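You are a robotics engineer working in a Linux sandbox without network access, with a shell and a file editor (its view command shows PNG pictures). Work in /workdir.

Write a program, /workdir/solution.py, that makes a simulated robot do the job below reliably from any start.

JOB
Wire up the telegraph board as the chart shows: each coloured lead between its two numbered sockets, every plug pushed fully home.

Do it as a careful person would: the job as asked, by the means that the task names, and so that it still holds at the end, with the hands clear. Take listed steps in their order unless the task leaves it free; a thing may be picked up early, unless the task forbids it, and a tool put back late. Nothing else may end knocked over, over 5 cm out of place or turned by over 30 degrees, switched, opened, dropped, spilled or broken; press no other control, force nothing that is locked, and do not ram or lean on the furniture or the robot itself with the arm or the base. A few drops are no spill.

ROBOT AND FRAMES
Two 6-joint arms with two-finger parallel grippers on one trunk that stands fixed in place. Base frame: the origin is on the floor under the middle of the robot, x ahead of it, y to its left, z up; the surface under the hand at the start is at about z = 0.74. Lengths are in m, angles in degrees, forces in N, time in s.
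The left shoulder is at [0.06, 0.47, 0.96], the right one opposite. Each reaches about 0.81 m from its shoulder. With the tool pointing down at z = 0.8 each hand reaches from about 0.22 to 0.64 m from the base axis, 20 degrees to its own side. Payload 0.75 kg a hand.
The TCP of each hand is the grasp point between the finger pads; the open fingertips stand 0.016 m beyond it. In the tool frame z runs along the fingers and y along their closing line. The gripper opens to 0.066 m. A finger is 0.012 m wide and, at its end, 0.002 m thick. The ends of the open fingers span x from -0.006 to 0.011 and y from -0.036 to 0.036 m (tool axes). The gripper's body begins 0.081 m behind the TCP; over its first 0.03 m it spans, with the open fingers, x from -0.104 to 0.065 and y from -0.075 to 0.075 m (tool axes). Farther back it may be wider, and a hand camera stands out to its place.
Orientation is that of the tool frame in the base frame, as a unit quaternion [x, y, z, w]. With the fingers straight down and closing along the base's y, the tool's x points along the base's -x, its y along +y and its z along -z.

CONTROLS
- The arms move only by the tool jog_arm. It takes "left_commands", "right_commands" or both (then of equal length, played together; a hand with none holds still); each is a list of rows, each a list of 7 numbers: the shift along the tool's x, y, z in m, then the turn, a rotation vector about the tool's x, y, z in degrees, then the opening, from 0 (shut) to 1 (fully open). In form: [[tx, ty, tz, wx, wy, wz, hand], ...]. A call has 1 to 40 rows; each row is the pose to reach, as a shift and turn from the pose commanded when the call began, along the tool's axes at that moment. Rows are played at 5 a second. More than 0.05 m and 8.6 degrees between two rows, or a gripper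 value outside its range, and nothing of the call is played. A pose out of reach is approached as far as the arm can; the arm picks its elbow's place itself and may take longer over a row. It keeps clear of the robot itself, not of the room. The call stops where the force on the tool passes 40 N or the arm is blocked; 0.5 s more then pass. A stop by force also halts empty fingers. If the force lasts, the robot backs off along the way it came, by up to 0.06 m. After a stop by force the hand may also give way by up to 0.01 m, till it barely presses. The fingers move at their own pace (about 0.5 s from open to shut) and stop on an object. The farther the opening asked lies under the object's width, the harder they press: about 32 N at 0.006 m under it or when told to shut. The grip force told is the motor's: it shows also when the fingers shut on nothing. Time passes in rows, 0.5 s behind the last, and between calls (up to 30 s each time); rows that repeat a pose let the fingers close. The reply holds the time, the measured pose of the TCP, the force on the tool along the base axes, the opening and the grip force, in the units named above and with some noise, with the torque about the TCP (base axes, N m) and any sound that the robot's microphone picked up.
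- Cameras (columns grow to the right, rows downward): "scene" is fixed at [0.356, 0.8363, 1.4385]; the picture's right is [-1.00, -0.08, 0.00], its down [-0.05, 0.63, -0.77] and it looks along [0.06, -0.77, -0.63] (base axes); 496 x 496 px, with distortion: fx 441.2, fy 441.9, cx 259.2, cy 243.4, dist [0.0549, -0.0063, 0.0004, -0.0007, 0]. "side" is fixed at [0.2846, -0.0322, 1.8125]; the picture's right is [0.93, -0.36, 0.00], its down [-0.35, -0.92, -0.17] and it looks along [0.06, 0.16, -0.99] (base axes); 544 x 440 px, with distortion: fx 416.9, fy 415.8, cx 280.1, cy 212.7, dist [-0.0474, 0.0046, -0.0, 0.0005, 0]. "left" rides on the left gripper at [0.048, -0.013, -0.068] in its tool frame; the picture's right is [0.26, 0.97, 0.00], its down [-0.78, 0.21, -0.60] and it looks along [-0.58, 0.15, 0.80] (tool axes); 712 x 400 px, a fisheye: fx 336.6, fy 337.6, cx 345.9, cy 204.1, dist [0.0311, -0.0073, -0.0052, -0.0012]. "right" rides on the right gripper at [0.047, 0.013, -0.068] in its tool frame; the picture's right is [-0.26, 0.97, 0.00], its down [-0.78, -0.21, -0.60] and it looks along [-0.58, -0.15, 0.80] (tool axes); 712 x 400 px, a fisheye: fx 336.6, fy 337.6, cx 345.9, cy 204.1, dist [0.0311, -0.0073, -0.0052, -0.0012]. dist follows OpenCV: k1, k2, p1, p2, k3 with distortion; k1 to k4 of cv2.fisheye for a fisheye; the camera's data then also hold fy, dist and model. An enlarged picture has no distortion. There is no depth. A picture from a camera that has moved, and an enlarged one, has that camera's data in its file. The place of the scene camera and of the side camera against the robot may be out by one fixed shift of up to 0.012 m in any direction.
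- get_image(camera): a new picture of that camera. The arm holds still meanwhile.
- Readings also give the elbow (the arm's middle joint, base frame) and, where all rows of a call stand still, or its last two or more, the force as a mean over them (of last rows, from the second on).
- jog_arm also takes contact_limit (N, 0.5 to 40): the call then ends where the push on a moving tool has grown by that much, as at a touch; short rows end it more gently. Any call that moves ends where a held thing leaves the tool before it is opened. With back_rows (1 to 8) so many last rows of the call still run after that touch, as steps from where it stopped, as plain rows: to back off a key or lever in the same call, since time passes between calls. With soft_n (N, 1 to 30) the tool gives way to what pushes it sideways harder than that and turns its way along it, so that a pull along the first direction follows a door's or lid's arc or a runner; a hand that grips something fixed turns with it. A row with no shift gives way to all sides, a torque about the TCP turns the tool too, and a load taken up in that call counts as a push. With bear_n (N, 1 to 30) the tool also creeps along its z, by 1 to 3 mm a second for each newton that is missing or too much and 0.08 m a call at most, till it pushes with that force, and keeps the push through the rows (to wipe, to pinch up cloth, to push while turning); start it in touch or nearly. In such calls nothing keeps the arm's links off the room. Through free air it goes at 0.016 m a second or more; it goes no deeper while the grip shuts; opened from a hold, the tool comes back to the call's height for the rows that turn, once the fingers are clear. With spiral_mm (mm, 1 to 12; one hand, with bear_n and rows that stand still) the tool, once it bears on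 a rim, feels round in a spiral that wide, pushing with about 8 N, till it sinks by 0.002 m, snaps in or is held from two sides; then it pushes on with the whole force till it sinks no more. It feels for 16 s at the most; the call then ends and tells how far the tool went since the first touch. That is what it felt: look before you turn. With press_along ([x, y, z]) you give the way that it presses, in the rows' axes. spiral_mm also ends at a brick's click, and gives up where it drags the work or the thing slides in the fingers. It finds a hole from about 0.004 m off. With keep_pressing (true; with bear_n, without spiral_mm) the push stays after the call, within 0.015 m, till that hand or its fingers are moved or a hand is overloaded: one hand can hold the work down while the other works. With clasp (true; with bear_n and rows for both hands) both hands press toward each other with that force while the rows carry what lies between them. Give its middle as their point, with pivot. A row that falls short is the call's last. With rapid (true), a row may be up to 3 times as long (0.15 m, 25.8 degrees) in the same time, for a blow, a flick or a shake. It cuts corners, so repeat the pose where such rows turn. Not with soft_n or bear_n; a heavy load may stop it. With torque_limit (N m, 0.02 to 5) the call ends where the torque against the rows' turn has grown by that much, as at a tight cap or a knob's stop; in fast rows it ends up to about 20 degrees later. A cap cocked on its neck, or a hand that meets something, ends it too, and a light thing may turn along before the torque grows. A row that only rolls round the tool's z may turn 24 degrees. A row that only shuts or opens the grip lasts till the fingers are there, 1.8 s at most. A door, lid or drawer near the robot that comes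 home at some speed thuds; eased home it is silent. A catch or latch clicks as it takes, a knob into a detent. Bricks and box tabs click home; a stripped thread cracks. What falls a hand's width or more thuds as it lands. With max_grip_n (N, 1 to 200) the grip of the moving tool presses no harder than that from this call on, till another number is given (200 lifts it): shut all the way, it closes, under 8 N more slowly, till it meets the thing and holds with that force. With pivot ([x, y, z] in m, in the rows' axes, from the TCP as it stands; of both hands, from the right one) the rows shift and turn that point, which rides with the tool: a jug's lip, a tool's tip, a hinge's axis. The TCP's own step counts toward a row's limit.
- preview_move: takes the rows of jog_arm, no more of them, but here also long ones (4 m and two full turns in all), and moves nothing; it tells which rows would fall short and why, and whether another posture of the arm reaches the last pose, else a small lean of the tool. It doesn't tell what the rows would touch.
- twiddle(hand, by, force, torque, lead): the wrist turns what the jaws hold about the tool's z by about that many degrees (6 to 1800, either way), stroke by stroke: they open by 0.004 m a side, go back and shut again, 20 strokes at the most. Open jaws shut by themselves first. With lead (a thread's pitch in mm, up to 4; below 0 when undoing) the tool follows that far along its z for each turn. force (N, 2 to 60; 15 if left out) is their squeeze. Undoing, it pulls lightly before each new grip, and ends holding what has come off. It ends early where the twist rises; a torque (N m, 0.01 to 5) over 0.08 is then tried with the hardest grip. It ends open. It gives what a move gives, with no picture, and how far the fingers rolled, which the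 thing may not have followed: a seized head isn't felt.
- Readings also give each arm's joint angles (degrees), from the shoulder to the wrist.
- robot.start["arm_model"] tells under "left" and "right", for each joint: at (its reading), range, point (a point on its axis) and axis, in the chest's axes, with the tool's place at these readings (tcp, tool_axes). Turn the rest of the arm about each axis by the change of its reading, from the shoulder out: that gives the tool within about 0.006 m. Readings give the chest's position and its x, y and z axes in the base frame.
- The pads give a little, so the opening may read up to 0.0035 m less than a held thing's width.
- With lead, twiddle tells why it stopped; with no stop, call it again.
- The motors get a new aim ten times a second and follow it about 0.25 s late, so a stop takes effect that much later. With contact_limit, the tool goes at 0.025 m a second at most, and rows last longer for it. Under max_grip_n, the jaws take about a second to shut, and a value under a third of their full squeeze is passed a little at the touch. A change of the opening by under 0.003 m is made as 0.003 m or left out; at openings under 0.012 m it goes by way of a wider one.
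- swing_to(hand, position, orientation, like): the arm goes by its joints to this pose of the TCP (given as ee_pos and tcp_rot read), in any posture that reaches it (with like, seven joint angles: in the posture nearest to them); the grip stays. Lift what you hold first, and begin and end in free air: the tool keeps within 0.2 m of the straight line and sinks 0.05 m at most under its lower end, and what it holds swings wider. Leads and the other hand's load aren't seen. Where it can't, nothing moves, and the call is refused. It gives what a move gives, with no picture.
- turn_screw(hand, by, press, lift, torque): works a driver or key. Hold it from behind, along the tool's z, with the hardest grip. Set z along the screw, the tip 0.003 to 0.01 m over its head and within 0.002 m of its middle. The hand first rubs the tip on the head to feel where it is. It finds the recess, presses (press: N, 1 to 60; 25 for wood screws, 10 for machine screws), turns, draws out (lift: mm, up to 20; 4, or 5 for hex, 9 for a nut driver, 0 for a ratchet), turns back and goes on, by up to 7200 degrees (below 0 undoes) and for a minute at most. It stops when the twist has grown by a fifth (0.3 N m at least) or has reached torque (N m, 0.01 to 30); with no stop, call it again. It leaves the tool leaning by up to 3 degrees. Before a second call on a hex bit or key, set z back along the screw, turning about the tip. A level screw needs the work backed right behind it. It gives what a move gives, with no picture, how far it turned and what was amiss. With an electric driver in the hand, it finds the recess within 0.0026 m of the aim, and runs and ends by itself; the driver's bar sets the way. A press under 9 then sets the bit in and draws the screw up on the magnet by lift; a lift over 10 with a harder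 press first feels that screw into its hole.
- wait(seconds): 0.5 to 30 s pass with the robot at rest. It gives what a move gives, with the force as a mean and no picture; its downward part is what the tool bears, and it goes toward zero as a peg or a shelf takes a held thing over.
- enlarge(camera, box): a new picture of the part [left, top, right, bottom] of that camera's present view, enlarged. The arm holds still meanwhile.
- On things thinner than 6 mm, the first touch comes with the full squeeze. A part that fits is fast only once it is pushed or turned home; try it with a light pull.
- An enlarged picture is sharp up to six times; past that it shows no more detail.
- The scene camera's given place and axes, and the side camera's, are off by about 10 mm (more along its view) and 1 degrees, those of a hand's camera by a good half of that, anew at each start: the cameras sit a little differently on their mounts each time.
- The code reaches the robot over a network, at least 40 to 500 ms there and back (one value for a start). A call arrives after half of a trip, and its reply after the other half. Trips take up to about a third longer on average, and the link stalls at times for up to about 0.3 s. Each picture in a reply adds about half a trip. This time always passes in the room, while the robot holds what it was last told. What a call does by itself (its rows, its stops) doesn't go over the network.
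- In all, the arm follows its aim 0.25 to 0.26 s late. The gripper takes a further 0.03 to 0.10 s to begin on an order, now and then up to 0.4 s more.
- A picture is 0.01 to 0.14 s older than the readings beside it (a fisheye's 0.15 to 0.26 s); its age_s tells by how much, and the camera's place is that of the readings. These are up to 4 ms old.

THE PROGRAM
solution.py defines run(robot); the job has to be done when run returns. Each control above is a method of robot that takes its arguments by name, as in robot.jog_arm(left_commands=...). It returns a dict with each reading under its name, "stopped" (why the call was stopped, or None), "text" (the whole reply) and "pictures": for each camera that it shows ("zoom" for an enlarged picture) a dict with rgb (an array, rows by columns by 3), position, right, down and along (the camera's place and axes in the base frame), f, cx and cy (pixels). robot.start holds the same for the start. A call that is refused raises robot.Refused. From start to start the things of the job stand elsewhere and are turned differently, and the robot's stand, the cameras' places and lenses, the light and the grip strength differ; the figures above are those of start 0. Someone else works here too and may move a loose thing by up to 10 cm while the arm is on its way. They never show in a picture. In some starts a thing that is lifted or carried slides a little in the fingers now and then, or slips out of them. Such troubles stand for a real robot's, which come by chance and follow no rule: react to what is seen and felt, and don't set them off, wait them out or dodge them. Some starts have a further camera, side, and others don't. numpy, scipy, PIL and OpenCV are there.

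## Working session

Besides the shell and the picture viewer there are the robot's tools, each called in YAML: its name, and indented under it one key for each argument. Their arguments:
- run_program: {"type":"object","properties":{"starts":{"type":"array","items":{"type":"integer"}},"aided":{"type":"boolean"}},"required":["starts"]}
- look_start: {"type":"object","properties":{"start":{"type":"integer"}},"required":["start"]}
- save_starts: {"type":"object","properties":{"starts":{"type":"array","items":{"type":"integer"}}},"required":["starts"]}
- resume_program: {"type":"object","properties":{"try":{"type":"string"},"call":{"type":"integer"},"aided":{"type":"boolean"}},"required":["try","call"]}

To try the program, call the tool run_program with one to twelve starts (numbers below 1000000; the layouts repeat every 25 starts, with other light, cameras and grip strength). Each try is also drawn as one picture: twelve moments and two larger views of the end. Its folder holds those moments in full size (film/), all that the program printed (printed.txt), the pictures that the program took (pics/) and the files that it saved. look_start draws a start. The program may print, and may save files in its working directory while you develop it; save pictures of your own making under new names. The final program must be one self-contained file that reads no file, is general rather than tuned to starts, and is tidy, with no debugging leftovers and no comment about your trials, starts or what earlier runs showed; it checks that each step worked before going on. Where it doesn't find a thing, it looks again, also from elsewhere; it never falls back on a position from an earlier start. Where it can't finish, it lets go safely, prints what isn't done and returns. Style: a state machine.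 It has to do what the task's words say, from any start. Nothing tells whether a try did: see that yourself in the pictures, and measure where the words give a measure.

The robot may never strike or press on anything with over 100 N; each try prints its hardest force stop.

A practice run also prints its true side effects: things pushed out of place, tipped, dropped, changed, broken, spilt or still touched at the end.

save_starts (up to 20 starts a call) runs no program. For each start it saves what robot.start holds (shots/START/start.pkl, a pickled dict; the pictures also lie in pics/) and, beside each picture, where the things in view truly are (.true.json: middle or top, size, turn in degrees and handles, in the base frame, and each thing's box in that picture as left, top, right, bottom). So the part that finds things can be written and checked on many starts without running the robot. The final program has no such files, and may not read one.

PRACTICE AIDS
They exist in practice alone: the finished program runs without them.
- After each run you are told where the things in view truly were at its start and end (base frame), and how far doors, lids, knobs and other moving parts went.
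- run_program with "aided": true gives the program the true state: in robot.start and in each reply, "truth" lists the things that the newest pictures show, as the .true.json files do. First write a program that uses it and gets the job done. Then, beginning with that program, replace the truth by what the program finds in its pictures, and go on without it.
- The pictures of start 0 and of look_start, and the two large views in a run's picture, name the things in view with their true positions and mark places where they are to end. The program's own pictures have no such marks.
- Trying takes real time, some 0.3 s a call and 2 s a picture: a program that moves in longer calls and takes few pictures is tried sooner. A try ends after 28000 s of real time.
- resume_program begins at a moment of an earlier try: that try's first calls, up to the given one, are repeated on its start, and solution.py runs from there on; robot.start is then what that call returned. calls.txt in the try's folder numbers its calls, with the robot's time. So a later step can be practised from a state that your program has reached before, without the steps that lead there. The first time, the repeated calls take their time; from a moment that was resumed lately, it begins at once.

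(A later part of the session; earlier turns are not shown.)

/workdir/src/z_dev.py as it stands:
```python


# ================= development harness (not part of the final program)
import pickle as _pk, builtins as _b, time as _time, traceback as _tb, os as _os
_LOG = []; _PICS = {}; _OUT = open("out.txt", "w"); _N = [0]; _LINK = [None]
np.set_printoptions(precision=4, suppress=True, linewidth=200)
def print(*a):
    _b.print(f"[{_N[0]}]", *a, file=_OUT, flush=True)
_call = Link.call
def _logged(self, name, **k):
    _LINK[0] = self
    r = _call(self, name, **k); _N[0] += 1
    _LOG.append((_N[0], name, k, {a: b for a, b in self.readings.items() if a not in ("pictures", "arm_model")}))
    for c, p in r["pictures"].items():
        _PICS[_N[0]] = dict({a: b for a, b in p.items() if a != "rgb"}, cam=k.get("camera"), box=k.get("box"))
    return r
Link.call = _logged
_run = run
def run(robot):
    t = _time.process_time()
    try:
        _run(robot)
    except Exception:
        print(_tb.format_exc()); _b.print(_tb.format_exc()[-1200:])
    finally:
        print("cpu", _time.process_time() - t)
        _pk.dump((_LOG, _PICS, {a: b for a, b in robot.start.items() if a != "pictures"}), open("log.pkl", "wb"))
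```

View /workdir/v/s.png

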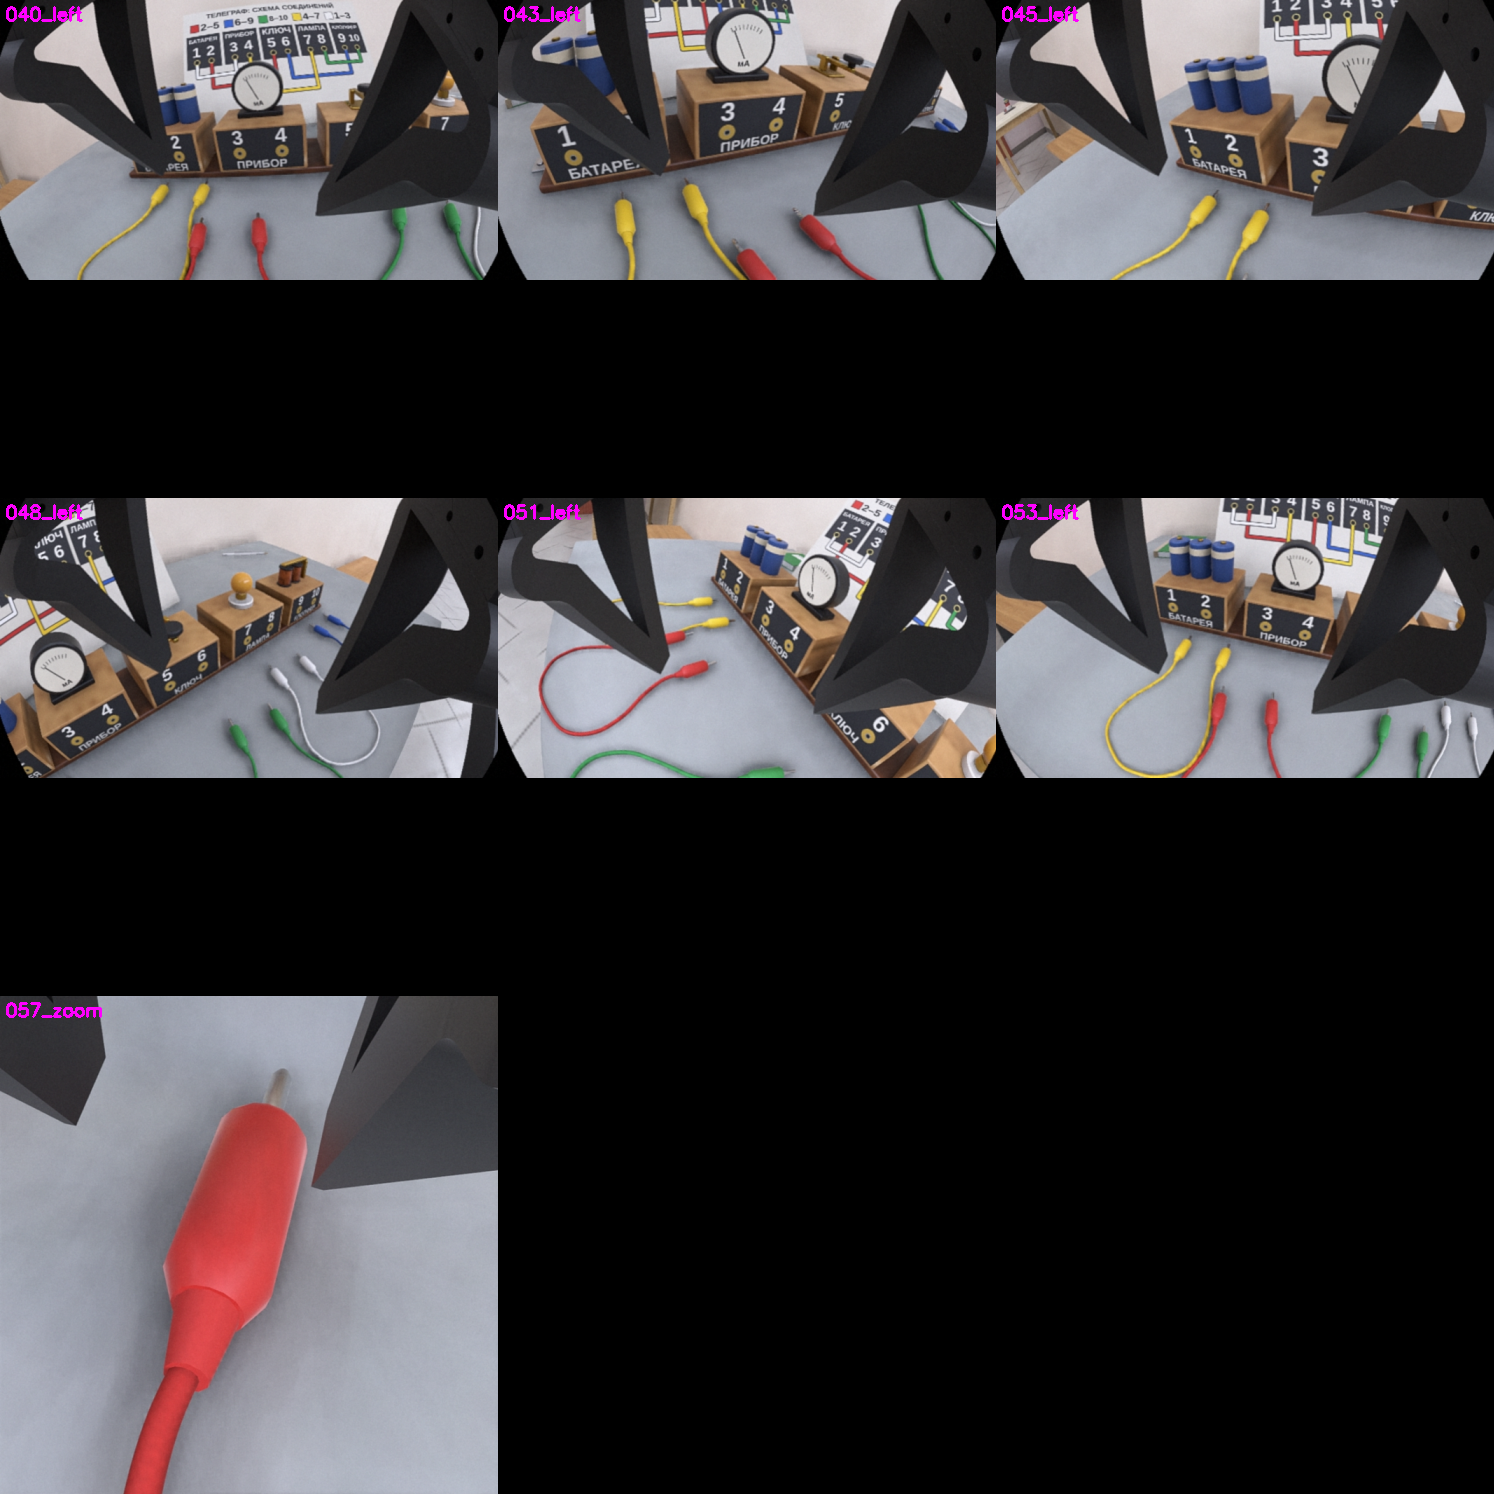

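```bash
cd /workdir; ls; ls src runs; cat mk.sh; cat src/a_core.py
```

```text
base.py
data.py
e1.py
e2.py
e3.py
e4.py
kin0.py
mk.sh
mont.py
pics
runs
sheet.py
shots
solution.py
src
st.py
start0
t1.py
t2.py
t3.py
t4.py
t5.py
t6.py
t7.py
t8.py
t9.py
v
vis0.py
runs:
003_start0
004_start0
005_start0
006_start1
006_start4
007_start1
008_start1
009_start1

src:
a_core.py
b_arm.py
c_board.py
d_plug.py
x_exp.py
z_dev.py
cd /workdir; cat src/[a-w]_*.py $1 src/z_dev.py > solution.py
"""Wire up the telegraph board as its chart shows.

Both arms first calibrate themselves on the board's sockets. The chart is then read, and the
plugs are found, picked up, measured in the fingers and pushed home one by one. A plug that only
the other arm can reach is first laid down between the two. Every step is checked in a picture.

Lengths are in metres; angles are in degrees, except joint angles, which are in radians.
"""
import itertools

import cv2
import numpy as np
from scipy import ndimage
from scipy.optimize import least_squares
from scipy.spatial.transform import Rotation

HANDS = ("left", "right")
UP = np.array([0.0, 0.0, 1.0])
TABLE_Z = 0.74
FULL_OPENING = 0.066
FINGER_MIDDLE, FINGER_END = 0.0037, 0.0155  # along the tool's x and z


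class Trouble(Exception):
    """A step did not work out; the state machine decides what follows."""


# ---------------------------------------------------------------- geometry

def unit(v):
    v = np.asarray(v, float)
    return v / np.linalg.norm(v, axis=-1, keepdims=True)


def spin(vector):
    """Rotation matrix of a rotation vector in radians."""
    return cv2.Rodrigues(np.asarray(vector, float))[0]


def spin_of(matrix):
    return Rotation.from_matrix(matrix).as_rotvec()


def about(axis, degrees):
    return spin(unit(axis) * np.radians(degrees))


def level(heading):
    """Horizontal unit vector with this heading."""
    return np.array([np.cos(np.radians(heading)), np.sin(np.radians(heading)), 0.0])


def heading_of(v):
    return np.degrees(np.arctan2(v[1], v[0]))


def angle_between(a, b):
    return np.degrees(np.arccos(np.clip(unit(a) @ unit(b), -1, 1)))


def turn_about(axis, a, b):
    """The turn about an axis, in radians, that takes a to b's side of it."""
    a, b = a - axis * (axis @ a), b - axis * (axis @ b)
    return np.arctan2(axis @ np.cross(a, b), a @ b)


def attitude(heading, tilt, lean=0.0):
    """Tool axes: fingers down, tipped forward by tilt, tipped to the left by lean, then turned."""
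    down = np.diag([-1.0, 1.0, -1.0])
    return about(UP, heading) @ about([1, 0, 0], lean) @ about([0, 1, 0], -tilt) @ down


class Pose:
    """A rigid frame: origin p and axes R (as columns)."""

    def __init__(self, p, R):
        self.p, self.R = np.array(p, float), np.array(R, float)

    def __matmul__(self, other):
        return Pose(self.p + self.R @ other.p, self.R @ other.R)

    def inverse(self):
        return Pose(-self.R.T @ self.p, self.R.T)

    def outward(self, points):
        return np.asarray(points) @ self.R.T + self.p

    def inward(self, points):
        return (np.asarray(points) - self.p) @ self.R

    def shifted(self, shift):
        return Pose(self.p + shift, self.R)

    def toward(self, other, part):
        return Pose(self.p + part * (other.p - self.p),
                    self.R @ spin(part * spin_of(self.R.T @ other.R)))


# ---------------------------------------------------------------- pictures

class Lens:
    """Projection of a fisheye picture or of an enlarged, undistorted one."""

    def __init__(self, data):
        self.focal = np.array([data["f"], data.get("fy", data["f"])])
        self.centre = np.array([data["cx"], data["cy"]])
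        self.k = np.array(data["dist"]) if data.get("model") == "fisheye" else None
        self.size = np.array(data["rgb"].shape[1::-1])

    def stretch(self, angle):
        a2, k = angle * angle, self.k
        return 1 + a2 * (k[0] + a2 * (k[1] + a2 * (k[2] + a2 * k[3])))

    def project(self, points):
        if self.k is None:
            scale = 1 / np.maximum(points[..., 2], 1e-4)
        else:
            r = np.hypot(points[..., 0], points[..., 1]) + 1e-12
            angle = np.minimum(np.arctan2(r, points[..., 2]), 1.35)
            scale = angle * self.stretch(angle) / r
        return points[..., :2] * scale[..., None] * self.focal + self.centre

    def rays(self, pixels):
        xy = (np.asarray(pixels, float) - self.centre) / self.focal
        if self.k is None:
            return unit(np.concatenate([xy, np.ones_like(xy[..., :1])], -1))
        r = np.linalg.norm(xy, axis=-1, keepdims=True) + 1e-12
        angle = r
        for _ in range(10):
            angle = r / self.stretch(angle)
        return np.concatenate([xy / r * np.sin(angle), np.cos(angle)], -1)

    def shows(self, pixels, margin=2):
        inside = np.all((pixels >= margin) & (pixels <= self.size - 1 - margin), axis=-1)
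        if self.k is not None:
            inside &= np.linalg.norm((pixels - self.centre) / self.focal, axis=-1) < 1.06
        return inside


class View:
    """A hand camera's picture, with the arm's state when it was taken."""

    def __init__(self, arm, data):
        self.arm, self.lens, self.rgb = arm, Lens(data), data["rgb"].astype(np.float32)
        u, _, vt = np.linalg.svd(np.stack([data["right"], data["down"], data["along"]], 1))
        self.q = arm.solve(Pose(data["position"], u @ vt) @ arm.nominal_mount.inverse(), arm.q)
        self.width = arm.width
        self.update()

    def update(self):
        self.tool = self.arm.forward(self.q + self.arm.offsets)
        self.camera = self.tool @ self.arm.mount

    def project(self, points):
        return self.lens.project(self.camera.inward(points))

    def rays(self, pixels):
        return self.lens.rays(pixels) @ self.camera.R.T

    def hidden(self, points):
        """Whether a finger lies between the camera and these points, or nearly."""
        eye, points = self.arm.mount.p, self.tool.inward(points)
        line = eye + np.linspace(0.25, 1, 76)[:, None] * (points - eye)[..., None, :]
        x, y, z = line[..., 0], np.abs(line[..., 1]) - self.width / 2, FINGER_END - line[..., 2]
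        return ((z > -0.001) & (np.abs(x - FINGER_MIDDLE) < 0.0075 + 0.27 * z)
                & (y > 0.0008) & (y < 0.004 + 0.7 * z)).any(-1)

    def sample(self, pixels, image=None):
        """Values at a two-dimensional array of pixels."""
        image = self.rgb if image is None else image
        pixels = pixels.astype(np.float32)
        return cv2.remap(image, pixels[..., 0], pixels[..., 1], cv2.INTER_LINEAR,
                         borderMode=cv2.BORDER_REPLICATE)
```

```bash
cd /workdir; cat src/b_arm.py
```

```text
# ---------------------------------------------------------------- arms

class Link:
    """The connection to the robot, with the newest value of each reading."""

    def __init__(self, robot):
        self.robot, self.readings = robot, dict(robot.start)

    def call(self, name, **arguments):
        try:
            reply = getattr(self.robot, name)(**arguments)
        except self.robot.Refused as refusal:
            raise Trouble(f"{name} was refused: {refusal}")
        self.readings.update(reply)
        return reply


class Arm:
    """One arm. Poses are true ones: the readings corrected by the calibrated joint offsets."""

    JOINTS = [0, 1, 3, 4, 5, 6]
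    SLACK = np.radians([0.1, 0.6, 0.4, 0, 0, 0])  # half of each large joint's dead band

    def __init__(self, link, hand):
        self.link, self.hand = link, hand
        self.side = 1.0 if hand == "left" else -1.0
        start = link.robot.start
        model = start["arm_model"][hand]
        chest = Pose(start["chest position"], np.transpose(start["chest axes"]))
        self.axes = unit(np.array(model["axis"])[self.JOINTS]) @ chest.R.T
        self.points = chest.outward(np.array(model["point"])[self.JOINTS])
        self.rest = np.radians(model["at"])[self.JOINTS]
        self.limits = np.radians(model["range"])[self.JOINTS]
        u, _, vt = np.linalg.svd(np.transpose(model["tool_axes"]))
        self.rest_tool = chest @ Pose(model["tcp"], u @ vt)
        picture = start["pictures"][hand]
        u, _, vt = np.linalg.svd(np.stack([picture[k] for k in ("right", "down", "along")], 1))
        self.nominal_mount = self.rest_tool.inverse() @ Pose(picture["position"], u @ vt)
        self.lens = Lens(picture)
        self.mount = self.nominal_mount
        self.offsets = np.zeros(6)
        self.q = self.rest.copy()
        self.lead = np.zeros(6)  # how far each joint's command is ahead of the joint
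        self.slack = self.SLACK.copy()
        self.opening = min(1.0, self.width / FULL_OPENING)

    # kinematics

    def chain(self, q):
        """The tool's pose, and each joint's axis and a point on it."""
        frame, axes, points = Pose(np.zeros(3), np.eye(3)), [], []
        for axis, point, turn in zip(self.axes, self.points, q - self.rest):
            axes.append(frame.R @ axis)
            points.append(frame.outward(point))
            R = spin(axis * turn)
            frame = frame @ Pose(point - R @ point, R)
        return frame @ self.rest_tool, np.array(axes), np.array(points)

    def forward(self, q):
        return self.chain(q)[0]

    def jacobian(self, q):
        tool, axes, points = self.chain(q)
        return tool, np.vstack([np.cross(axes, tool.p - points).T, axes.T])

    def solve(self, pose, q):
        """Joint angles for a pose, from a nearby posture on."""
        for _ in range(40):
            tool, J = self.jacobian(q)
            miss = np.r_[pose.p - tool.p, spin_of(pose.R @ tool.R.T)]
            if np.abs(miss).max() < 1e-6:
                break
            step = np.linalg.solve(J.T @ J + 1e-6 * np.eye(6), J.T @ miss)
            q = q + step * min(1.0, 0.3 / np.abs(step).max())
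        return q

    def posture(self, pose):
        """Joint angles for a pose, elbow up and wrist bent down, and the reach left to spare."""
        shoulder, elbow, wrist = self.points[[1, 2, 4]]
        upper, fore = np.linalg.norm(elbow - shoulder), np.linalg.norm(wrist - elbow)

        def triangle(centre):
            v = centre - shoulder
            d = np.linalg.norm(v)
            bend, lift = np.arccos(np.clip([(d * d - upper ** 2 - fore ** 2) / (2 * upper * fore),
                                            (d * d + upper ** 2 - fore ** 2) / (2 * upper * d)], -1, 1))
            return v, bend, lift + np.arcsin(v[2] / d)

        v0, bend0, lift0 = triangle(wrist)
        v, bend, lift = triangle(pose.outward(self.rest_tool.inward(wrist)))
        turns = [turn_about(self.axes[0], v0, v), lift0 - lift, bend - bend0]
        R = spin(self.axes[0] * turns[0]) @ spin(self.axes[1] * turns[1]) @ spin(self.axes[2] * turns[2])
        z0, z = self.rest_tool.R[:, 2], R.T @ pose.R[:, 2]
        turns += [turn_about(self.axes[3], z0, z),
                  np.radians(angle_between(wrist - elbow, z) - angle_between(wrist - elbow, z0))]
        R = R @ spin(self.axes[3] * turns[3]) @ spin(self.axes[4] * turns[4])
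        turns.append(turn_about(self.axes[5], self.rest_tool.R[:, 0], R.T @ pose.R[:, 0]))
        distance = np.linalg.norm(v)
        return (self.rest + turns + np.pi) % (2 * np.pi) - np.pi, min(upper + fore - distance, distance - 0.2)

    def ease(self, pose):
        """How well the arm can take a pose: 1 with room on all sides, 0 at a limit, below 0 not at all."""
        q, spare = self.posture(pose)
        q = q - self.offsets
        room = np.degrees(np.minimum(q - self.limits[:, 0], self.limits[:, 1] - q)).min()
        return min(1.0, (spare - 0.008) / 0.04, (room - 6) / 10, (np.degrees(q[4]) - 10) / 12,
                   (115 - abs(np.degrees(q[3]))) / 20)

    # readings

    def reading(self, name):
        return self.link.readings[f"{self.hand}_{name}"]

    @property
    def width(self):
        return self.reading("width")

    @property
    def pose(self):
        return self.forward(self.q + self.offsets)

    def read_joints(self):
        read = Pose(self.reading("ee_pos"), Rotation.from_quat(self.reading("tcp_rot")).as_matrix())
        self.q = self.solve(read, np.radians(self.reading("joint angles"))[self.JOINTS])

    def look(self):
        return View(self, self.link.call("get_image", camera=self.hand)["pictures"][self.hand])

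    def look_closely(self, point, span):
        """An enlarged picture of about span metres around a point."""
        seen = (self.pose @ self.mount).inward(point)
        half = np.clip(0.5 * span / np.linalg.norm(seen) * self.lens.focal[0], 50, 150)
        middle = np.clip(self.lens.project(seen), half, self.lens.size - half)
        box = [int(v) for v in np.r_[middle - half, middle + half]]
        return View(self, self.link.call("enlarge", camera=self.hand, box=box)["pictures"]["zoom"])

    # motion

    def play(self, commands, pause=0, **options):
        """Command these joint angles one after the other. Raises Trouble if the arm is stopped."""
        before, start = self.q, self.forward(self.q + self.lead)
        path = [self.forward(q) for q in commands]
        path += path[-1:] * pause
        while path:
            part, path = path[:40], path[40:]
            rows = [[*map(float, start.inward(pose.p)),
                     *map(float, np.degrees(spin_of(start.R.T @ pose.R))), self.opening] for pose in part]
            reply = self.link.call("jog_arm", **{f"{self.hand}_commands": rows}, **options)
            self.read_joints()
            if reply["stopped"] or "out of reach" in reply["text"]:
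                self.lead = np.zeros(6)
                raise Trouble(f"the {self.hand} arm did not get there: {reply['stopped'] or 'out of reach'}")
            start = part[-1]
        self.lead = commands[-1] - self.q

    def move(self, *poses, step=0.035, pause=0, **options):
        """Go through these poses in free air, on straight lines where the wrist allows it."""
        q, here, commands = self.q + self.offsets, self.pose, []
        for pose in poses:
            if self.ease(pose) < -0.1:
                raise Trouble(f"a pose is out of the {self.hand} arm's reach")
            goal = self.posture(pose)[0]
            count = int(max(np.linalg.norm(pose.p - here.p) / step, np.degrees(np.abs(goal - q).max()) / 9,
                            np.degrees(np.linalg.norm(spin_of(here.R.T @ pose.R))) / 6)) + 1
            parts = np.arange(1, count + 1) / count
            path = [self.posture(here.toward(pose, part))[0] for part in parts]
            if (np.abs(np.diff([q] + path, axis=0)).max() > np.radians(16)
                    or min(p[4] for p in path) < np.radians(8)):
                parts = np.arange(1, 2 * count + 1) / (2 * count)
                path = [self.posture(Pose(here.toward(pose, part).p, self.forward(q + part * (goal - q)).R))[0]
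                        for part in parts]
            for point in path:
                way = np.sign(point - q) * (np.abs(point - q) > np.radians(0.1))
                commands.append(point - self.offsets + np.where(way == 0, self.lead, way * self.slack))
                q = point
            here = pose
        self.play(commands, pause, **options)
        self.lead = np.clip(self.lead, -self.slack, self.slack)

    def nudge(self, shift):
        """A small shift of the TCP by the three large joints, whose slack is taken up and learnt."""
        J = self.jacobian(self.q + self.offsets)[1][:3, :3]
        turn = np.r_[np.linalg.solve(J.T @ J + 4e-4 * np.eye(3), J.T @ shift), 0, 0, 0]
        turn[:3] *= np.abs(turn[:3]) * np.linalg.norm(J, axis=0) > 0.0002
        way, before = np.sign(turn), self.q
        lead = np.where(way * self.lead >= 0.8 * self.slack, self.lead, 0.8 * way * self.slack)
        self.play([self.q + turn + np.where(way == 0, self.lead, lead)])
        moved = way * (self.q - before) > np.radians(0.06)
        self.slack = np.where(moved, np.clip(0.7 * self.slack + 0.3 * way * self.lead, 0, 2 * self.SLACK), self.slack)
        self.lead = np.where(moved, way * self.slack, self.lead)
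        self.lead[3:] = 0

    def settle(self, point, goal, within=0.0005, tries=8):
        """Bring a point that rides with the tool to a goal; returns what is left of the way."""
        for _ in range(tries):
            miss = goal - self.pose.outward(point)
            if np.linalg.norm(miss) <= within:
                break
            self.nudge(miss)
        return goal - self.pose.outward(point)

    def set_fingers(self, width, **options):
        self.opening = float(np.clip(width / FULL_OPENING, 0, 1))
        self.play([self.q + self.lead], pause=2, **options)
```

```bash
cd /workdir; cat src/c_board.py src/d_plug.py
```

```text
# ---------------------------------------------------------------- board and calibration

SOCKET_ROW = np.array([(2 - k // 2) * 0.135 + (0.5 - k % 2) * 0.052 for k in range(10)])
SOCKET_HEIGHT = 0.0375
RING_RADIUS, HOLE_RADIUS = 0.0079, 0.003


def find_rings(view, face, reach):
    """Brass rings within reach of the socket row, as (y, z) on the plane of the board's face."""
    cell = 0.0005
    ys = np.arange(SOCKET_ROW[-1] - 2 * reach - 0.012, SOCKET_ROW[0] + 2 * reach + 0.012, cell)
    zs = np.arange(-reach - 0.012, reach + 0.012, cell)
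    Y, Z = np.meshgrid(ys, zs)
    pixels = view.project(face.outward(np.stack([0 * Y, Y, Z], -1)))
    flat = view.sample(pixels)
    yellow = 0.5 * (flat[..., 0] + flat[..., 1]) - flat[..., 2]
    bright = flat.mean(-1)
    half = 22
    r = np.hypot(*np.mgrid[-half:half + 1, -half:half + 1]) * cell
    ring = cv2.GaussianBlur(((r < RING_RADIUS) & (r > HOLE_RADIUS)).astype(np.float32), (0, 0), 1.5)
    score = cv2.matchTemplate(yellow, ring, cv2.TM_CCOEFF_NORMED)
    peaks = (score > 0.8) & (score == cv2.dilate(score, np.ones((15, 15))))
    rings = []
    for i, j in np.argwhere(peaks[1:-1, 1:-1]) + 1:
        patch = np.s_[i:i + 2 * half + 1, j:j + 2 * half + 1]
        brass, plate = ring > 0.8, (r > RING_RADIUS + 0.0015) & (r < RING_RADIUS + 0.003)
        if (not view.lens.shows(pixels[patch][r < RING_RADIUS + 0.001], 1).all()
                or np.median(bright[patch][plate]) > 0.7 * np.median(bright[patch][brass])
                or np.median(yellow[patch][brass]) < 0.2 * np.median(bright[patch][brass])):
            continue
        across, upright = score[i, j - 1:j + 2], score[i - 1:i + 2, j]
        dy, dz = [0.5 * (s[0] - s[2]) / (s[0] - 2 * s[1] + s[2] - 1e-9) for s in (across, upright)]
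        rings.append((ys[j + half] + dy * cell, zs[i + half] + dz * cell, score[i, j]))
    return np.array(rings).reshape(-1, 3)


def number_row(rings):
    """Number the rings of a picture that shows the board from end to end: {socket: ring}."""
    best = {}
    order = np.argsort(-rings[:, 0])
    for a, b, c in itertools.combinations(order, 3):
        (ya, za, _), (yc, zc, _) = rings[a], rings[c]
        if not 0.35 < ya - yc < 0.85:
            continue
        in_line = np.abs(rings[:, 1] - za - (rings[:, 0] - ya) * (zc - za) / (yc - ya)) < 0.004
        if not in_line[b]:
            continue
        for sockets in itertools.product((0, 1), range(3, 7), (8, 9)):
            s, y = SOCKET_ROW[list(sockets)], rings[[a, b, c], 0]
            scale, shift, slant = np.linalg.solve(np.stack([s, np.ones(3), -s * y], 1), y)
            if abs(slant) > 0.9:
                continue
            gaps = np.abs(((scale * SOCKET_ROW + shift) / (1 + slant * SOCKET_ROW))[:, None] - rings[:, 0])
            gaps[:, ~in_line] = 1
            found = {k: gaps[k].argmin() for k in range(10) if gaps[k].min() < 0.003}
            if len(found) > len(best):
                best = found
    return best if len(best) >= 7 else {}


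class Board:
    """The board's face, and the arms' calibration, fitted to every sighting of the sockets.

    The face's x points into the sockets, its y along their row, and its origin is the row's middle.
    """

    ARM_SPREAD = np.r_[np.radians([0.8, 0.5, 0.5, 2.5, 1.5, 2.5]), [0.006] * 3, np.radians([0.4] * 3)]
    SPREAD = np.r_[0.1, 0.1, 0.001, 0.3, ARM_SPREAD, ARM_SPREAD]

    def __init__(self, arms):
        self.arms = arms
        self.expected = np.r_[0.56, 0.1, TABLE_Z + SOCKET_HEIGHT, 0.0, np.zeros(24)]
        self.sightings = []
        self.fingertips = {}
        self.adopt(self.expected)

    def adopt(self, values):
        self.values = values
        self.face = Pose(values[:3], spin(UP * values[3]))
        self.heading = np.degrees(values[3])
        self.table = values[2] - SOCKET_HEIGHT
        for arm, own in zip(self.arms, values[4:].reshape(2, 12)):
            arm.offsets = own[:6]
            arm.mount = Pose(arm.nominal_mount.p + own[6:9], spin(own[9:]) @ arm.nominal_mount.R)

    def socket(self, index):
        return self.face.outward([0, SOCKET_ROW[index], 0])

    def knows(self, arm):
        return any(seen_by is arm for seen_by, *_ in self.sightings)

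    def note(self, view, reach=0.015, skip=()):
        """Keep the sockets that a picture shows; returns their number."""
        first = not self.knows(view.arm)
        rings = find_rings(view, self.face, 0.09 if first else reach)
        if first:
            found = number_row(rings)
        else:
            gaps = np.hypot(SOCKET_ROW[:, None] - rings[:, 0], rings[:, 1])
            found = {k: gaps[k].argmin() for k in range(10)
                     if k not in skip and len(rings) and gaps[k].min() < reach}
        if found:
            points = self.face.outward([[0, *rings[i, :2]] for i in found.values()])
            self.sightings.append((view.arm, view.q, list(found), unit(view.camera.inward(points))))
        return len(found)

    def misses(self, values):
        """Angles between where things were seen and where they should be, in thousandths of a radian."""
        self.adopt(values)
        sockets = self.face.outward(SOCKET_ROW[:, None] * [0, 1, 0])
        parts = [unit((arm.forward(q + arm.offsets) @ arm.mount).inward(sockets[numbers])) - rays
                 for arm, q, numbers, rays in self.sightings]
        parts += [0.5 * (unit(arm.mount.inward(corners)) - rays)
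                  for arm, (corners, rays) in self.fingertips.items()]
        return 1000 * np.concatenate(parts).ravel()

    def fit(self):
        """Refit everything; returns the typical miss."""
        weights = np.ones_like(self.misses(self.values))
        for _ in range(3):
            values = least_squares(
                lambda v: np.r_[weights * self.misses(v), 0.6 * (v - self.expected) / self.SPREAD],
                self.values, x_scale=self.SPREAD, max_nfev=6).x
            misses = np.linalg.norm(self.misses(values).reshape(-1, 3), axis=1)
            weights = np.repeat(1 / np.sqrt(1 + (misses / 1.5) ** 2), 3)
        return np.median(misses)


# ---------------------------------------------------------------- plugs

# A plug's frame has its origin in the middle of the body's front face and its x along the pin.
PLUG_RADIUS, PIN_LENGTH = 0.0067, 0.0133
PLUG_PROFILE = [(0.0, 0.005), (-0.0024, PLUG_RADIUS), (-0.0268, PLUG_RADIUS), (-0.0308, 0.0043)]
PLUG_MIDDLE = np.array([-0.015, 0.0, 0.0])
PIN_TIP = np.array([PIN_LENGTH, 0.0, 0.0])
PLUG_SKIN = np.array([(s, r * np.cos(a), r * np.sin(a)) for s, r in PLUG_PROFILE
                      for a in np.linspace(0, 2 * np.pi, 64, endpoint=False)])
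TINTS = {"red": (0.66, 0.18, 0.16), "yellow": (0.51, 0.40, 0.09), "green": (0.20, 0.55, 0.25),
         "blue": (0.19, 0.28, 0.53), "white": (0.35, 0.33, 0.32)}


def plug_frame(front, axis):
    x = unit(axis)
    y = unit(np.cross(UP, x) + [0, 1e-9, 0])
    return Pose(front, np.stack([x, y, np.cross(x, y)], 1))


def likeness(rgb, colour, grey):
    """From 0 to 1, how much colours look like a lead's; grey is the table's colour."""
    ratio = rgb / grey
    tint = (ratio + 0.04) / (ratio.sum(-1, keepdims=True) + 0.12) - 1 / 3
    strength = np.linalg.norm(tint, axis=-1)
    if colour == "white":
        return np.clip((0.09 - strength) / 0.03, 0, 1) * np.clip((ratio.mean(-1) - 0.45) / 0.25, 0, 1)
    own = np.array(TINTS[colour]) - 1 / 3
    along = tint @ unit(own)
    return (np.clip((along / np.linalg.norm(own) - 0.2) / 0.4, 0, 1)
            * np.clip((along / (strength + 1e-6) - 0.88) / 0.07, 0, 1))


def outline(view, plug):
    """Points on the body's outline in the plug's frame, with their pixels and outward normals."""
    pixels = view.project(plug.outward(PLUG_SKIN))
    hull = cv2.convexHull(pixels.astype(np.float32), returnPoints=False)[:, 0]
    points, normals = [], []
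    for a, b in zip(hull, np.roll(hull, -1)):
        count = int(np.linalg.norm(PLUG_SKIN[b] - PLUG_SKIN[a]) / 0.0009) + 1
        dx, dy = unit(pixels[b] - pixels[a])
        normal = np.array([dy, -dx]) * np.sign(np.array([dy, -dx]) @ (pixels[a] - pixels.mean(0)))
        for part in (np.arange(count) + 0.5) / count:
            points.append(PLUG_SKIN[a] + part * (PLUG_SKIN[b] - PLUG_SKIN[a]))
            normals.append(normal)
    points = np.array(points)
    return points, view.project(plug.outward(points)), np.array(normals)


def find_edges(view, plug, colour, reach):
    """For each point of the outline, the best edge within reach: points, normals, pixels, weights."""
    points, pixels, normals = outline(view, plug)
    middle = plug.outward(PLUG_MIDDLE)
    aside = unit(np.cross(middle - view.camera.p, view.camera.R[:, 0]))
    scale = np.linalg.norm(view.project(middle + 0.001 * aside) - view.project(middle)) / 0.001
    count = int(max(reach * scale, 1.5) * 2)
    steps = np.arange(-count - 6, count + 7) * 0.5
    tangents = normals[:, ::-1] * [1, -1]
    lines = pixels[:, None] + steps[None, :, None] * normals[:, None]
    colours = np.mean([view.sample(lines + k * tangents[:, None]) for k in (-1, 0, 1)], 0)
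    like = likeness(colours, colour, view.arm.grey)
    contrast = np.linalg.norm(colours[:, 8:-4] - colours[:, 4:-8], axis=-1)
    if colour == "white":
        worth = np.minimum(contrast, 12 + 0.15 * contrast) * like[:, :-12]
    else:
        worth = np.minimum(contrast, 25 + 0.15 * contrast) * like[:, :-12] * (1 - 0.9 * like[:, 12:])
    peak = np.zeros_like(worth, bool)
    peak[:, 1:-1] = (contrast[:, 1:-1] >= contrast[:, :-2]) & (contrast[:, 1:-1] > contrast[:, 2:])
    best = np.clip((worth * peak * (1 - 0.3 * np.linspace(-1, 1, worth.shape[1]) ** 2)).argmax(1), 1, 2 * count - 1)
    rows = np.arange(len(best))
    a, b, c = (contrast[rows, best + k] for k in (-1, 0, 1))
    offset = steps[best + 6] + 0.5 * np.clip(0.5 * (a - c) / (a - 2 * b + c - 1e-6), -0.5, 0.5)
    usable = view.lens.shows(pixels, 4) & ~view.hidden(plug.outward(points))
    weights = np.clip((worth * peak)[rows, best] / 12 - 0.25, 0, 1) * usable
    return points, normals / scale, pixels + offset[:, None] * normals, weights, usable


def fit_plug(views, plug, colour, prior, reaches=(0.003, 0.002, 0.001, 0.0006)):
    """Fit a plug to its outline in the views. Returns it, and the share of the outline that agrees."""
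    def changed(v):
        return plug @ Pose(v[:3] + PLUG_MIDDLE - spin([0, *v[3:]]) @ PLUG_MIDDLE, spin([0, *v[3:]]))

    def gaps(pose):
        return np.concatenate([((view.project(pose.outward(points)) - pixels) * normals).sum(1)
                               for view, (points, normals, pixels, *_) in zip(views, edges)])

    for reach in reaches:
        edges = [find_edges(view, plug, colour, reach) for view in views]
        strength, usable = (np.concatenate([e[k] for e in edges]) for k in (3, 4))
        weights, v = strength, np.zeros(5)
        for _ in range(3):
            v = least_squares(
                lambda v: np.r_[weights * gaps(changed(v)) / 0.0005, prior(changed(v)),
                                v / [0.01, 0.01, 0.01, 0.5, 0.5]],
                v, x_scale=[0.001, 0.001, 0.001, 0.05, 0.05], max_nfev=3).x
            weights = strength / np.sqrt(1 + (gaps(changed(v)) / (0.2 * reach)) ** 2) ** 1.5
        plug = changed(v)
    agree = (np.abs(gaps(plug)) < 0.6 * reaches[-1]) & (strength > 0.2)
    return plug, agree.sum() / max(usable.sum(), 0.4 * len(usable))
```

```bash
cd /workdir; cat src/x_exp.py src/z_dev.py; cat data.py t7.py mont.py sheet.py st.py; nproc; free -g
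```

```text
def park(arm):
    arm.move(Pose([0.33, arm.side * 0.45, 1.0], attitude(0, 0)))
def calibrate(board, arm):
    s = arm.side
    arm.set_fingers(FULL_OPENING)
    for p, R in (([0.32, 0.04 + 0.08 * s, 0.97], attitude(8 if s < 0 else 0, 35)), ([0.30, 0.04 + 0.08 * s, 1.0], attitude(10, 45))):
        arm.move(Pose(p, R), pause=2)
        n = board.note(arm.look()); print('first', n)
        if n: break
    board.fit()
    for x, y, z, h, t, l in ((0.37,0.10,0.90,-25,30,10),(0.44,0.06,0.83,20,35,0),(0.45,0.18,0.84,-30,12,-15),(0.36,0.22,0.86,-5,30,15),
                             (0.44,0.30,0.84,-40,22,0),(0.45,0.27,0.86,15,20,15),(0.40,0.15,0.95,-60,15,0),(0.40,0.12,0.88,45,20,-10)):
        if s < 0: y = y - 0.04
        arm.move(Pose([x, s * y, z], attitude(s * h, t, s * l)), pause=2)
        n = board.note(arm.look(), 0.02); print(n, board.fit(), board.values[:4], np.degrees(arm.offsets), arm.mount.p)
def plugs(link, colour):
    out = []
    for t in link.readings['truth']:
        if t['name'] == colour + ' plug': out.append((np.array(t['centre']), t['yaw'] + 90, t['tilt']))
    return out

def run(robot):
    link = Link(robot); arms = L, R = [Arm(link, h) for h in HANDS]; B = Board(arms)
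    park(L); calibrate(B, R); park(R); calibrate(B, L)
    _pk.dump(B.values, open('values.pkl', 'wb'))
    L.move(Pose([0.36, 0.25, 0.9], attitude(0, 15)), pause=2); v = L.look()
    L.grey = np.median(v.rgb[20:120, 250:450].reshape(-1, 3), 0); print(L.grey)
    c, h, _ = plugs(link, 'red')[1]
    plug = plug_frame(c + 0.013 * level(h) + [0, 0, 0.0005], level(h))
    tilt = 22
    Rg = attitude(h, tilt); pad = np.array([FINGER_MIDDLE, 0, 0.008])
    def grasp(plug): return Pose(plug.outward(PLUG_MIDDLE) - Rg @ pad, Rg)
    L.set_fingers(0.03)
    g = grasp(plug); L.move(g.shifted(0.06 * UP), g.shifted(0.025 * UP), pause=2)
    v = L.look_closely(plug.outward(PLUG_MIDDLE), 0.06)
    plug2, q = fit_plug([v], plug, 'red', lambda p: (p.outward([[0, 0, 0], [-0.03, 0, 0]])[:, 2] - 0.7467) / 0.003)
    print('fit', plug.p, plug2.p, plug2.R[:, 0], q)
    goal = plug2.outward(PLUG_MIDDLE); goal[2] = 0.7467
    for dz in (0.02, 0.006, 0.0):
        for k in range(6):
            miss = goal + dz * UP - L.pose.outward(pad); print(dz, miss * 1000, np.degrees(L.slack[:3]), L.reading('ft_force'))
            if np.linalg.norm(miss) < 0.0005: break
            L.nudge(miss)
    L.look_closely(goal, 0.06)
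    L.set_fingers(0); print(L.width, L.reading('grasp_force'))
    L.look_closely(goal, 0.06)
    held = L.pose.inverse() @ plug2
    L.move(L.pose.shifted(0.04 * UP), step=0.01, pause=2); print(L.width, L.reading('grasp_force'))
    L.look()
    want = Pose(B.socket(4) - B.face.R[:, 0] * 0.04, B.face.R) @ held.inverse()
    L.move(want, pause=2); L.look(); v = L.look_closely(L.pose.outward(held.p), 0.06)
    p3, q = fit_plug([v], v.tool @ held, 'red', lambda p: v.tool.inward(p.outward([[0, 0, 0], [-0.03, 0, 0]]))[:, 1] / 0.002)
    h3 = v.tool.inverse() @ p3; print('held', held.p, held.R[:, 0], h3.p, h3.R[:, 0], q)
    _pk.dump((B.values, L.grey, h3.p, h3.R), open('state.pkl', 'wb'))
    link.call('get_image', camera='scene')


# ================= development harness (not part of the final program)
import pickle as _pk, builtins as _b, time as _time, traceback as _tb, os as _os
_LOG = []; _PICS = {}; _OUT = open("out.txt", "w"); _N = [0]; _LINK = [None]
np.set_printoptions(precision=4, suppress=True, linewidth=200)
def print(*a):
    _b.print(f"[{_N[0]}]", *a, file=_OUT, flush=True)
_call = Link.call
def _logged(self, name, **k):
    _LINK[0] = self
    r = _call(self, name, **k); _N[0] += 1
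    _LOG.append((_N[0], name, k, {a: b for a, b in self.readings.items() if a not in ("pictures", "arm_model")}))
    for c, p in r["pictures"].items():
        _PICS[_N[0]] = dict({a: b for a, b in p.items() if a != "rgb"}, cam=k.get("camera"), box=k.get("box"))
    return r
Link.call = _logged
_run = run
def run(robot):
    t = _time.process_time()
    try:
        _run(robot)
    except Exception:
        print(_tb.format_exc()); _b.print(_tb.format_exc()[-1200:])
    finally:
        print("cpu", _time.process_time() - t)
        _pk.dump((_LOG, _PICS, {a: b for a, b in robot.start.items() if a != "pictures"}), open("log.pkl", "wb"))
import pickle,glob,json,cv2,numpy as np,os
from mont import *
def run_data(name):
    d=glob.glob(f'runs/{name}*')[0]
    log,pics,start=pickle.load(open(d+'/log.pkl','rb'))
    files=[f for f in sorted(glob.glob(d+'/pics/*.png'),key=lambda f:int(os.path.basename(f).split('_')[0])) if not os.path.basename(f).startswith('000')]
    st={n:s for n,_,_,s in log}
    out=[]
    files=files[-len(pics):]
    for (n,p),f in zip(sorted(pics.items()),files):
        p=dict(p); p['file']=f; p['n']=n; p['st']=st[n]; p['rgb']=cv2.imread(f)[...,::-1].copy(); out.append(p)
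    return log,out,start
import sys,time
exec(''.join(open(f'src/{n}.py').read() for n in ('a_core','b_arm','c_board')))
from data import *
np.set_printoptions(precision=2,suppress=True,linewidth=170)
class Fake: pass
def setup(name):
    log,pics,start=run_data(name); S=int(name.split('start')[1])
    r=Fake(); r.start=load(S); link=Link(r); arms=[Arm(link,h) for h in HANDS]
    def view(p):
        arm=arms[HANDS.index(p['cam'])]; link.readings.update(p['st']); arm.read_joints(); return View(arm,p)
    return pics,arms,view
if __name__=='__main__':
  for name,first in (('006_start1',(34,185)),('006_start4',(13,185))):
    pics,arms,view=setup(name); B=Board(arms)
    x,ps=pickle.load(open('v/'+name+'_fit.pkl','rb'))
    t=time.time()
    for p in pics:
        if p['n'] in first:
            v=view(p); print(find_rings(v,B.face,0.09).T*1000); n=B.note(v); print(n, n and B.fit(),B.values[:4]*1000)
    for k,p in enumerate(pics):
        v=view(p); n=B.note(v,0.02)
        if k%36 in(0,2,5,10,35): print(k,n,B.fit(),B.values[:4]*1000,time.time()-t)
    for a in arms: print(np.degrees(a.offsets),a.mount.p*1000)
    print(len(B.misses(B.values))/3,np.percentile(np.linalg.norm(B.misses(B.values).reshape(-1,3),axis=1),[50,90,99]))
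    pickle.dump(B.values,open('v/'+name+'_val.pkl','wb'))
import pickle,cv2,numpy as np,sys
def load(i): return pickle.load(open(f'shots/{i}/start.pkl','rb'))
def mont(ims,cols,w=None):
    H=max(i.shape[0] for i in ims);W=max(i.shape[1] for i in ims)
    rows=(len(ims)+cols-1)//cols
    o=np.zeros((rows*H,cols*W,3),np.uint8)
    for k,i in enumerate(ims):
        if i.ndim==2: i=np.dstack([i]*3)
        o[k//cols*H:k//cols*H+i.shape[0],k%cols*W:k%cols*W+i.shape[1]]=i
    return o
def save(n,rgb): cv2.imwrite(n,rgb[...,::-1] if rgb.ndim==3 else rgb)
import sys,glob,cv2,os
from mont import *
def sheet(files,cols,out,scale=1.0,flip=True):
    ims=[]
    for f in files:
        im=cv2.imread(f)[...,::-1].copy()
        if flip and 'scene' not in f and 'side' not in f: im=im[::-1,::-1].copy()
        if scale!=1: im=cv2.resize(im,None,fx=scale,fy=scale,interpolation=cv2.INTER_AREA)
        cv2.putText(im,os.path.basename(f)[:-4],(5,20),0,0.6,(255,0,255),2); ims.append(im)
    save(out,mont(ims,cols))
if __name__=='__main__':
    run=glob.glob(f'runs/{sys.argv[1]}*')[0]
    cols=int(sys.argv[2]); sc=float(sys.argv[3])
    files=[]
    for a in sys.argv[4:]:
        if a.isdigit(): files+=glob.glob(f'{run}/pics/{int(a):03d}_*.png')
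        elif '-' in a and a.replace('-','').isdigit():
            lo,hi=map(int,a.split('-'))
            for k in range(lo,hi+1): files+=glob.glob(f'{run}/pics/{k:03d}_*.png')
        else: files+=sorted(glob.glob(f'{run}/pics/{a}.png'))
    sheet(files,cols,'v/s.png',sc)
import json,glob,numpy as np
names=set()
def truth(i):
    P={}
    for f in glob.glob(f'shots/{i}/pics/*.true.json'):
        for t in json.load(open(f))['things']:
            names.add(t['name'])
            P[(t['name'],tuple(t['centre']))]=t
    return P
if __name__=='__main__':
  for i in range(40):
    P=truth(i)
    print(i,' | '.join(f"{k[0][0]} {k[1][0]:.3f},{k[1][1]:.3f},{k[1][2]-.74:.3f} {t['yaw']+90:.0f}" for k,t in sorted(P.items(),key=lambda a:-a[0][1][1]) if 'plug' in k[0]))
  print(names)
2
               total        used        free      shared  buff/cache   available
Mem:               3           0           3           0           0           3
Swap:              0           0           0
```

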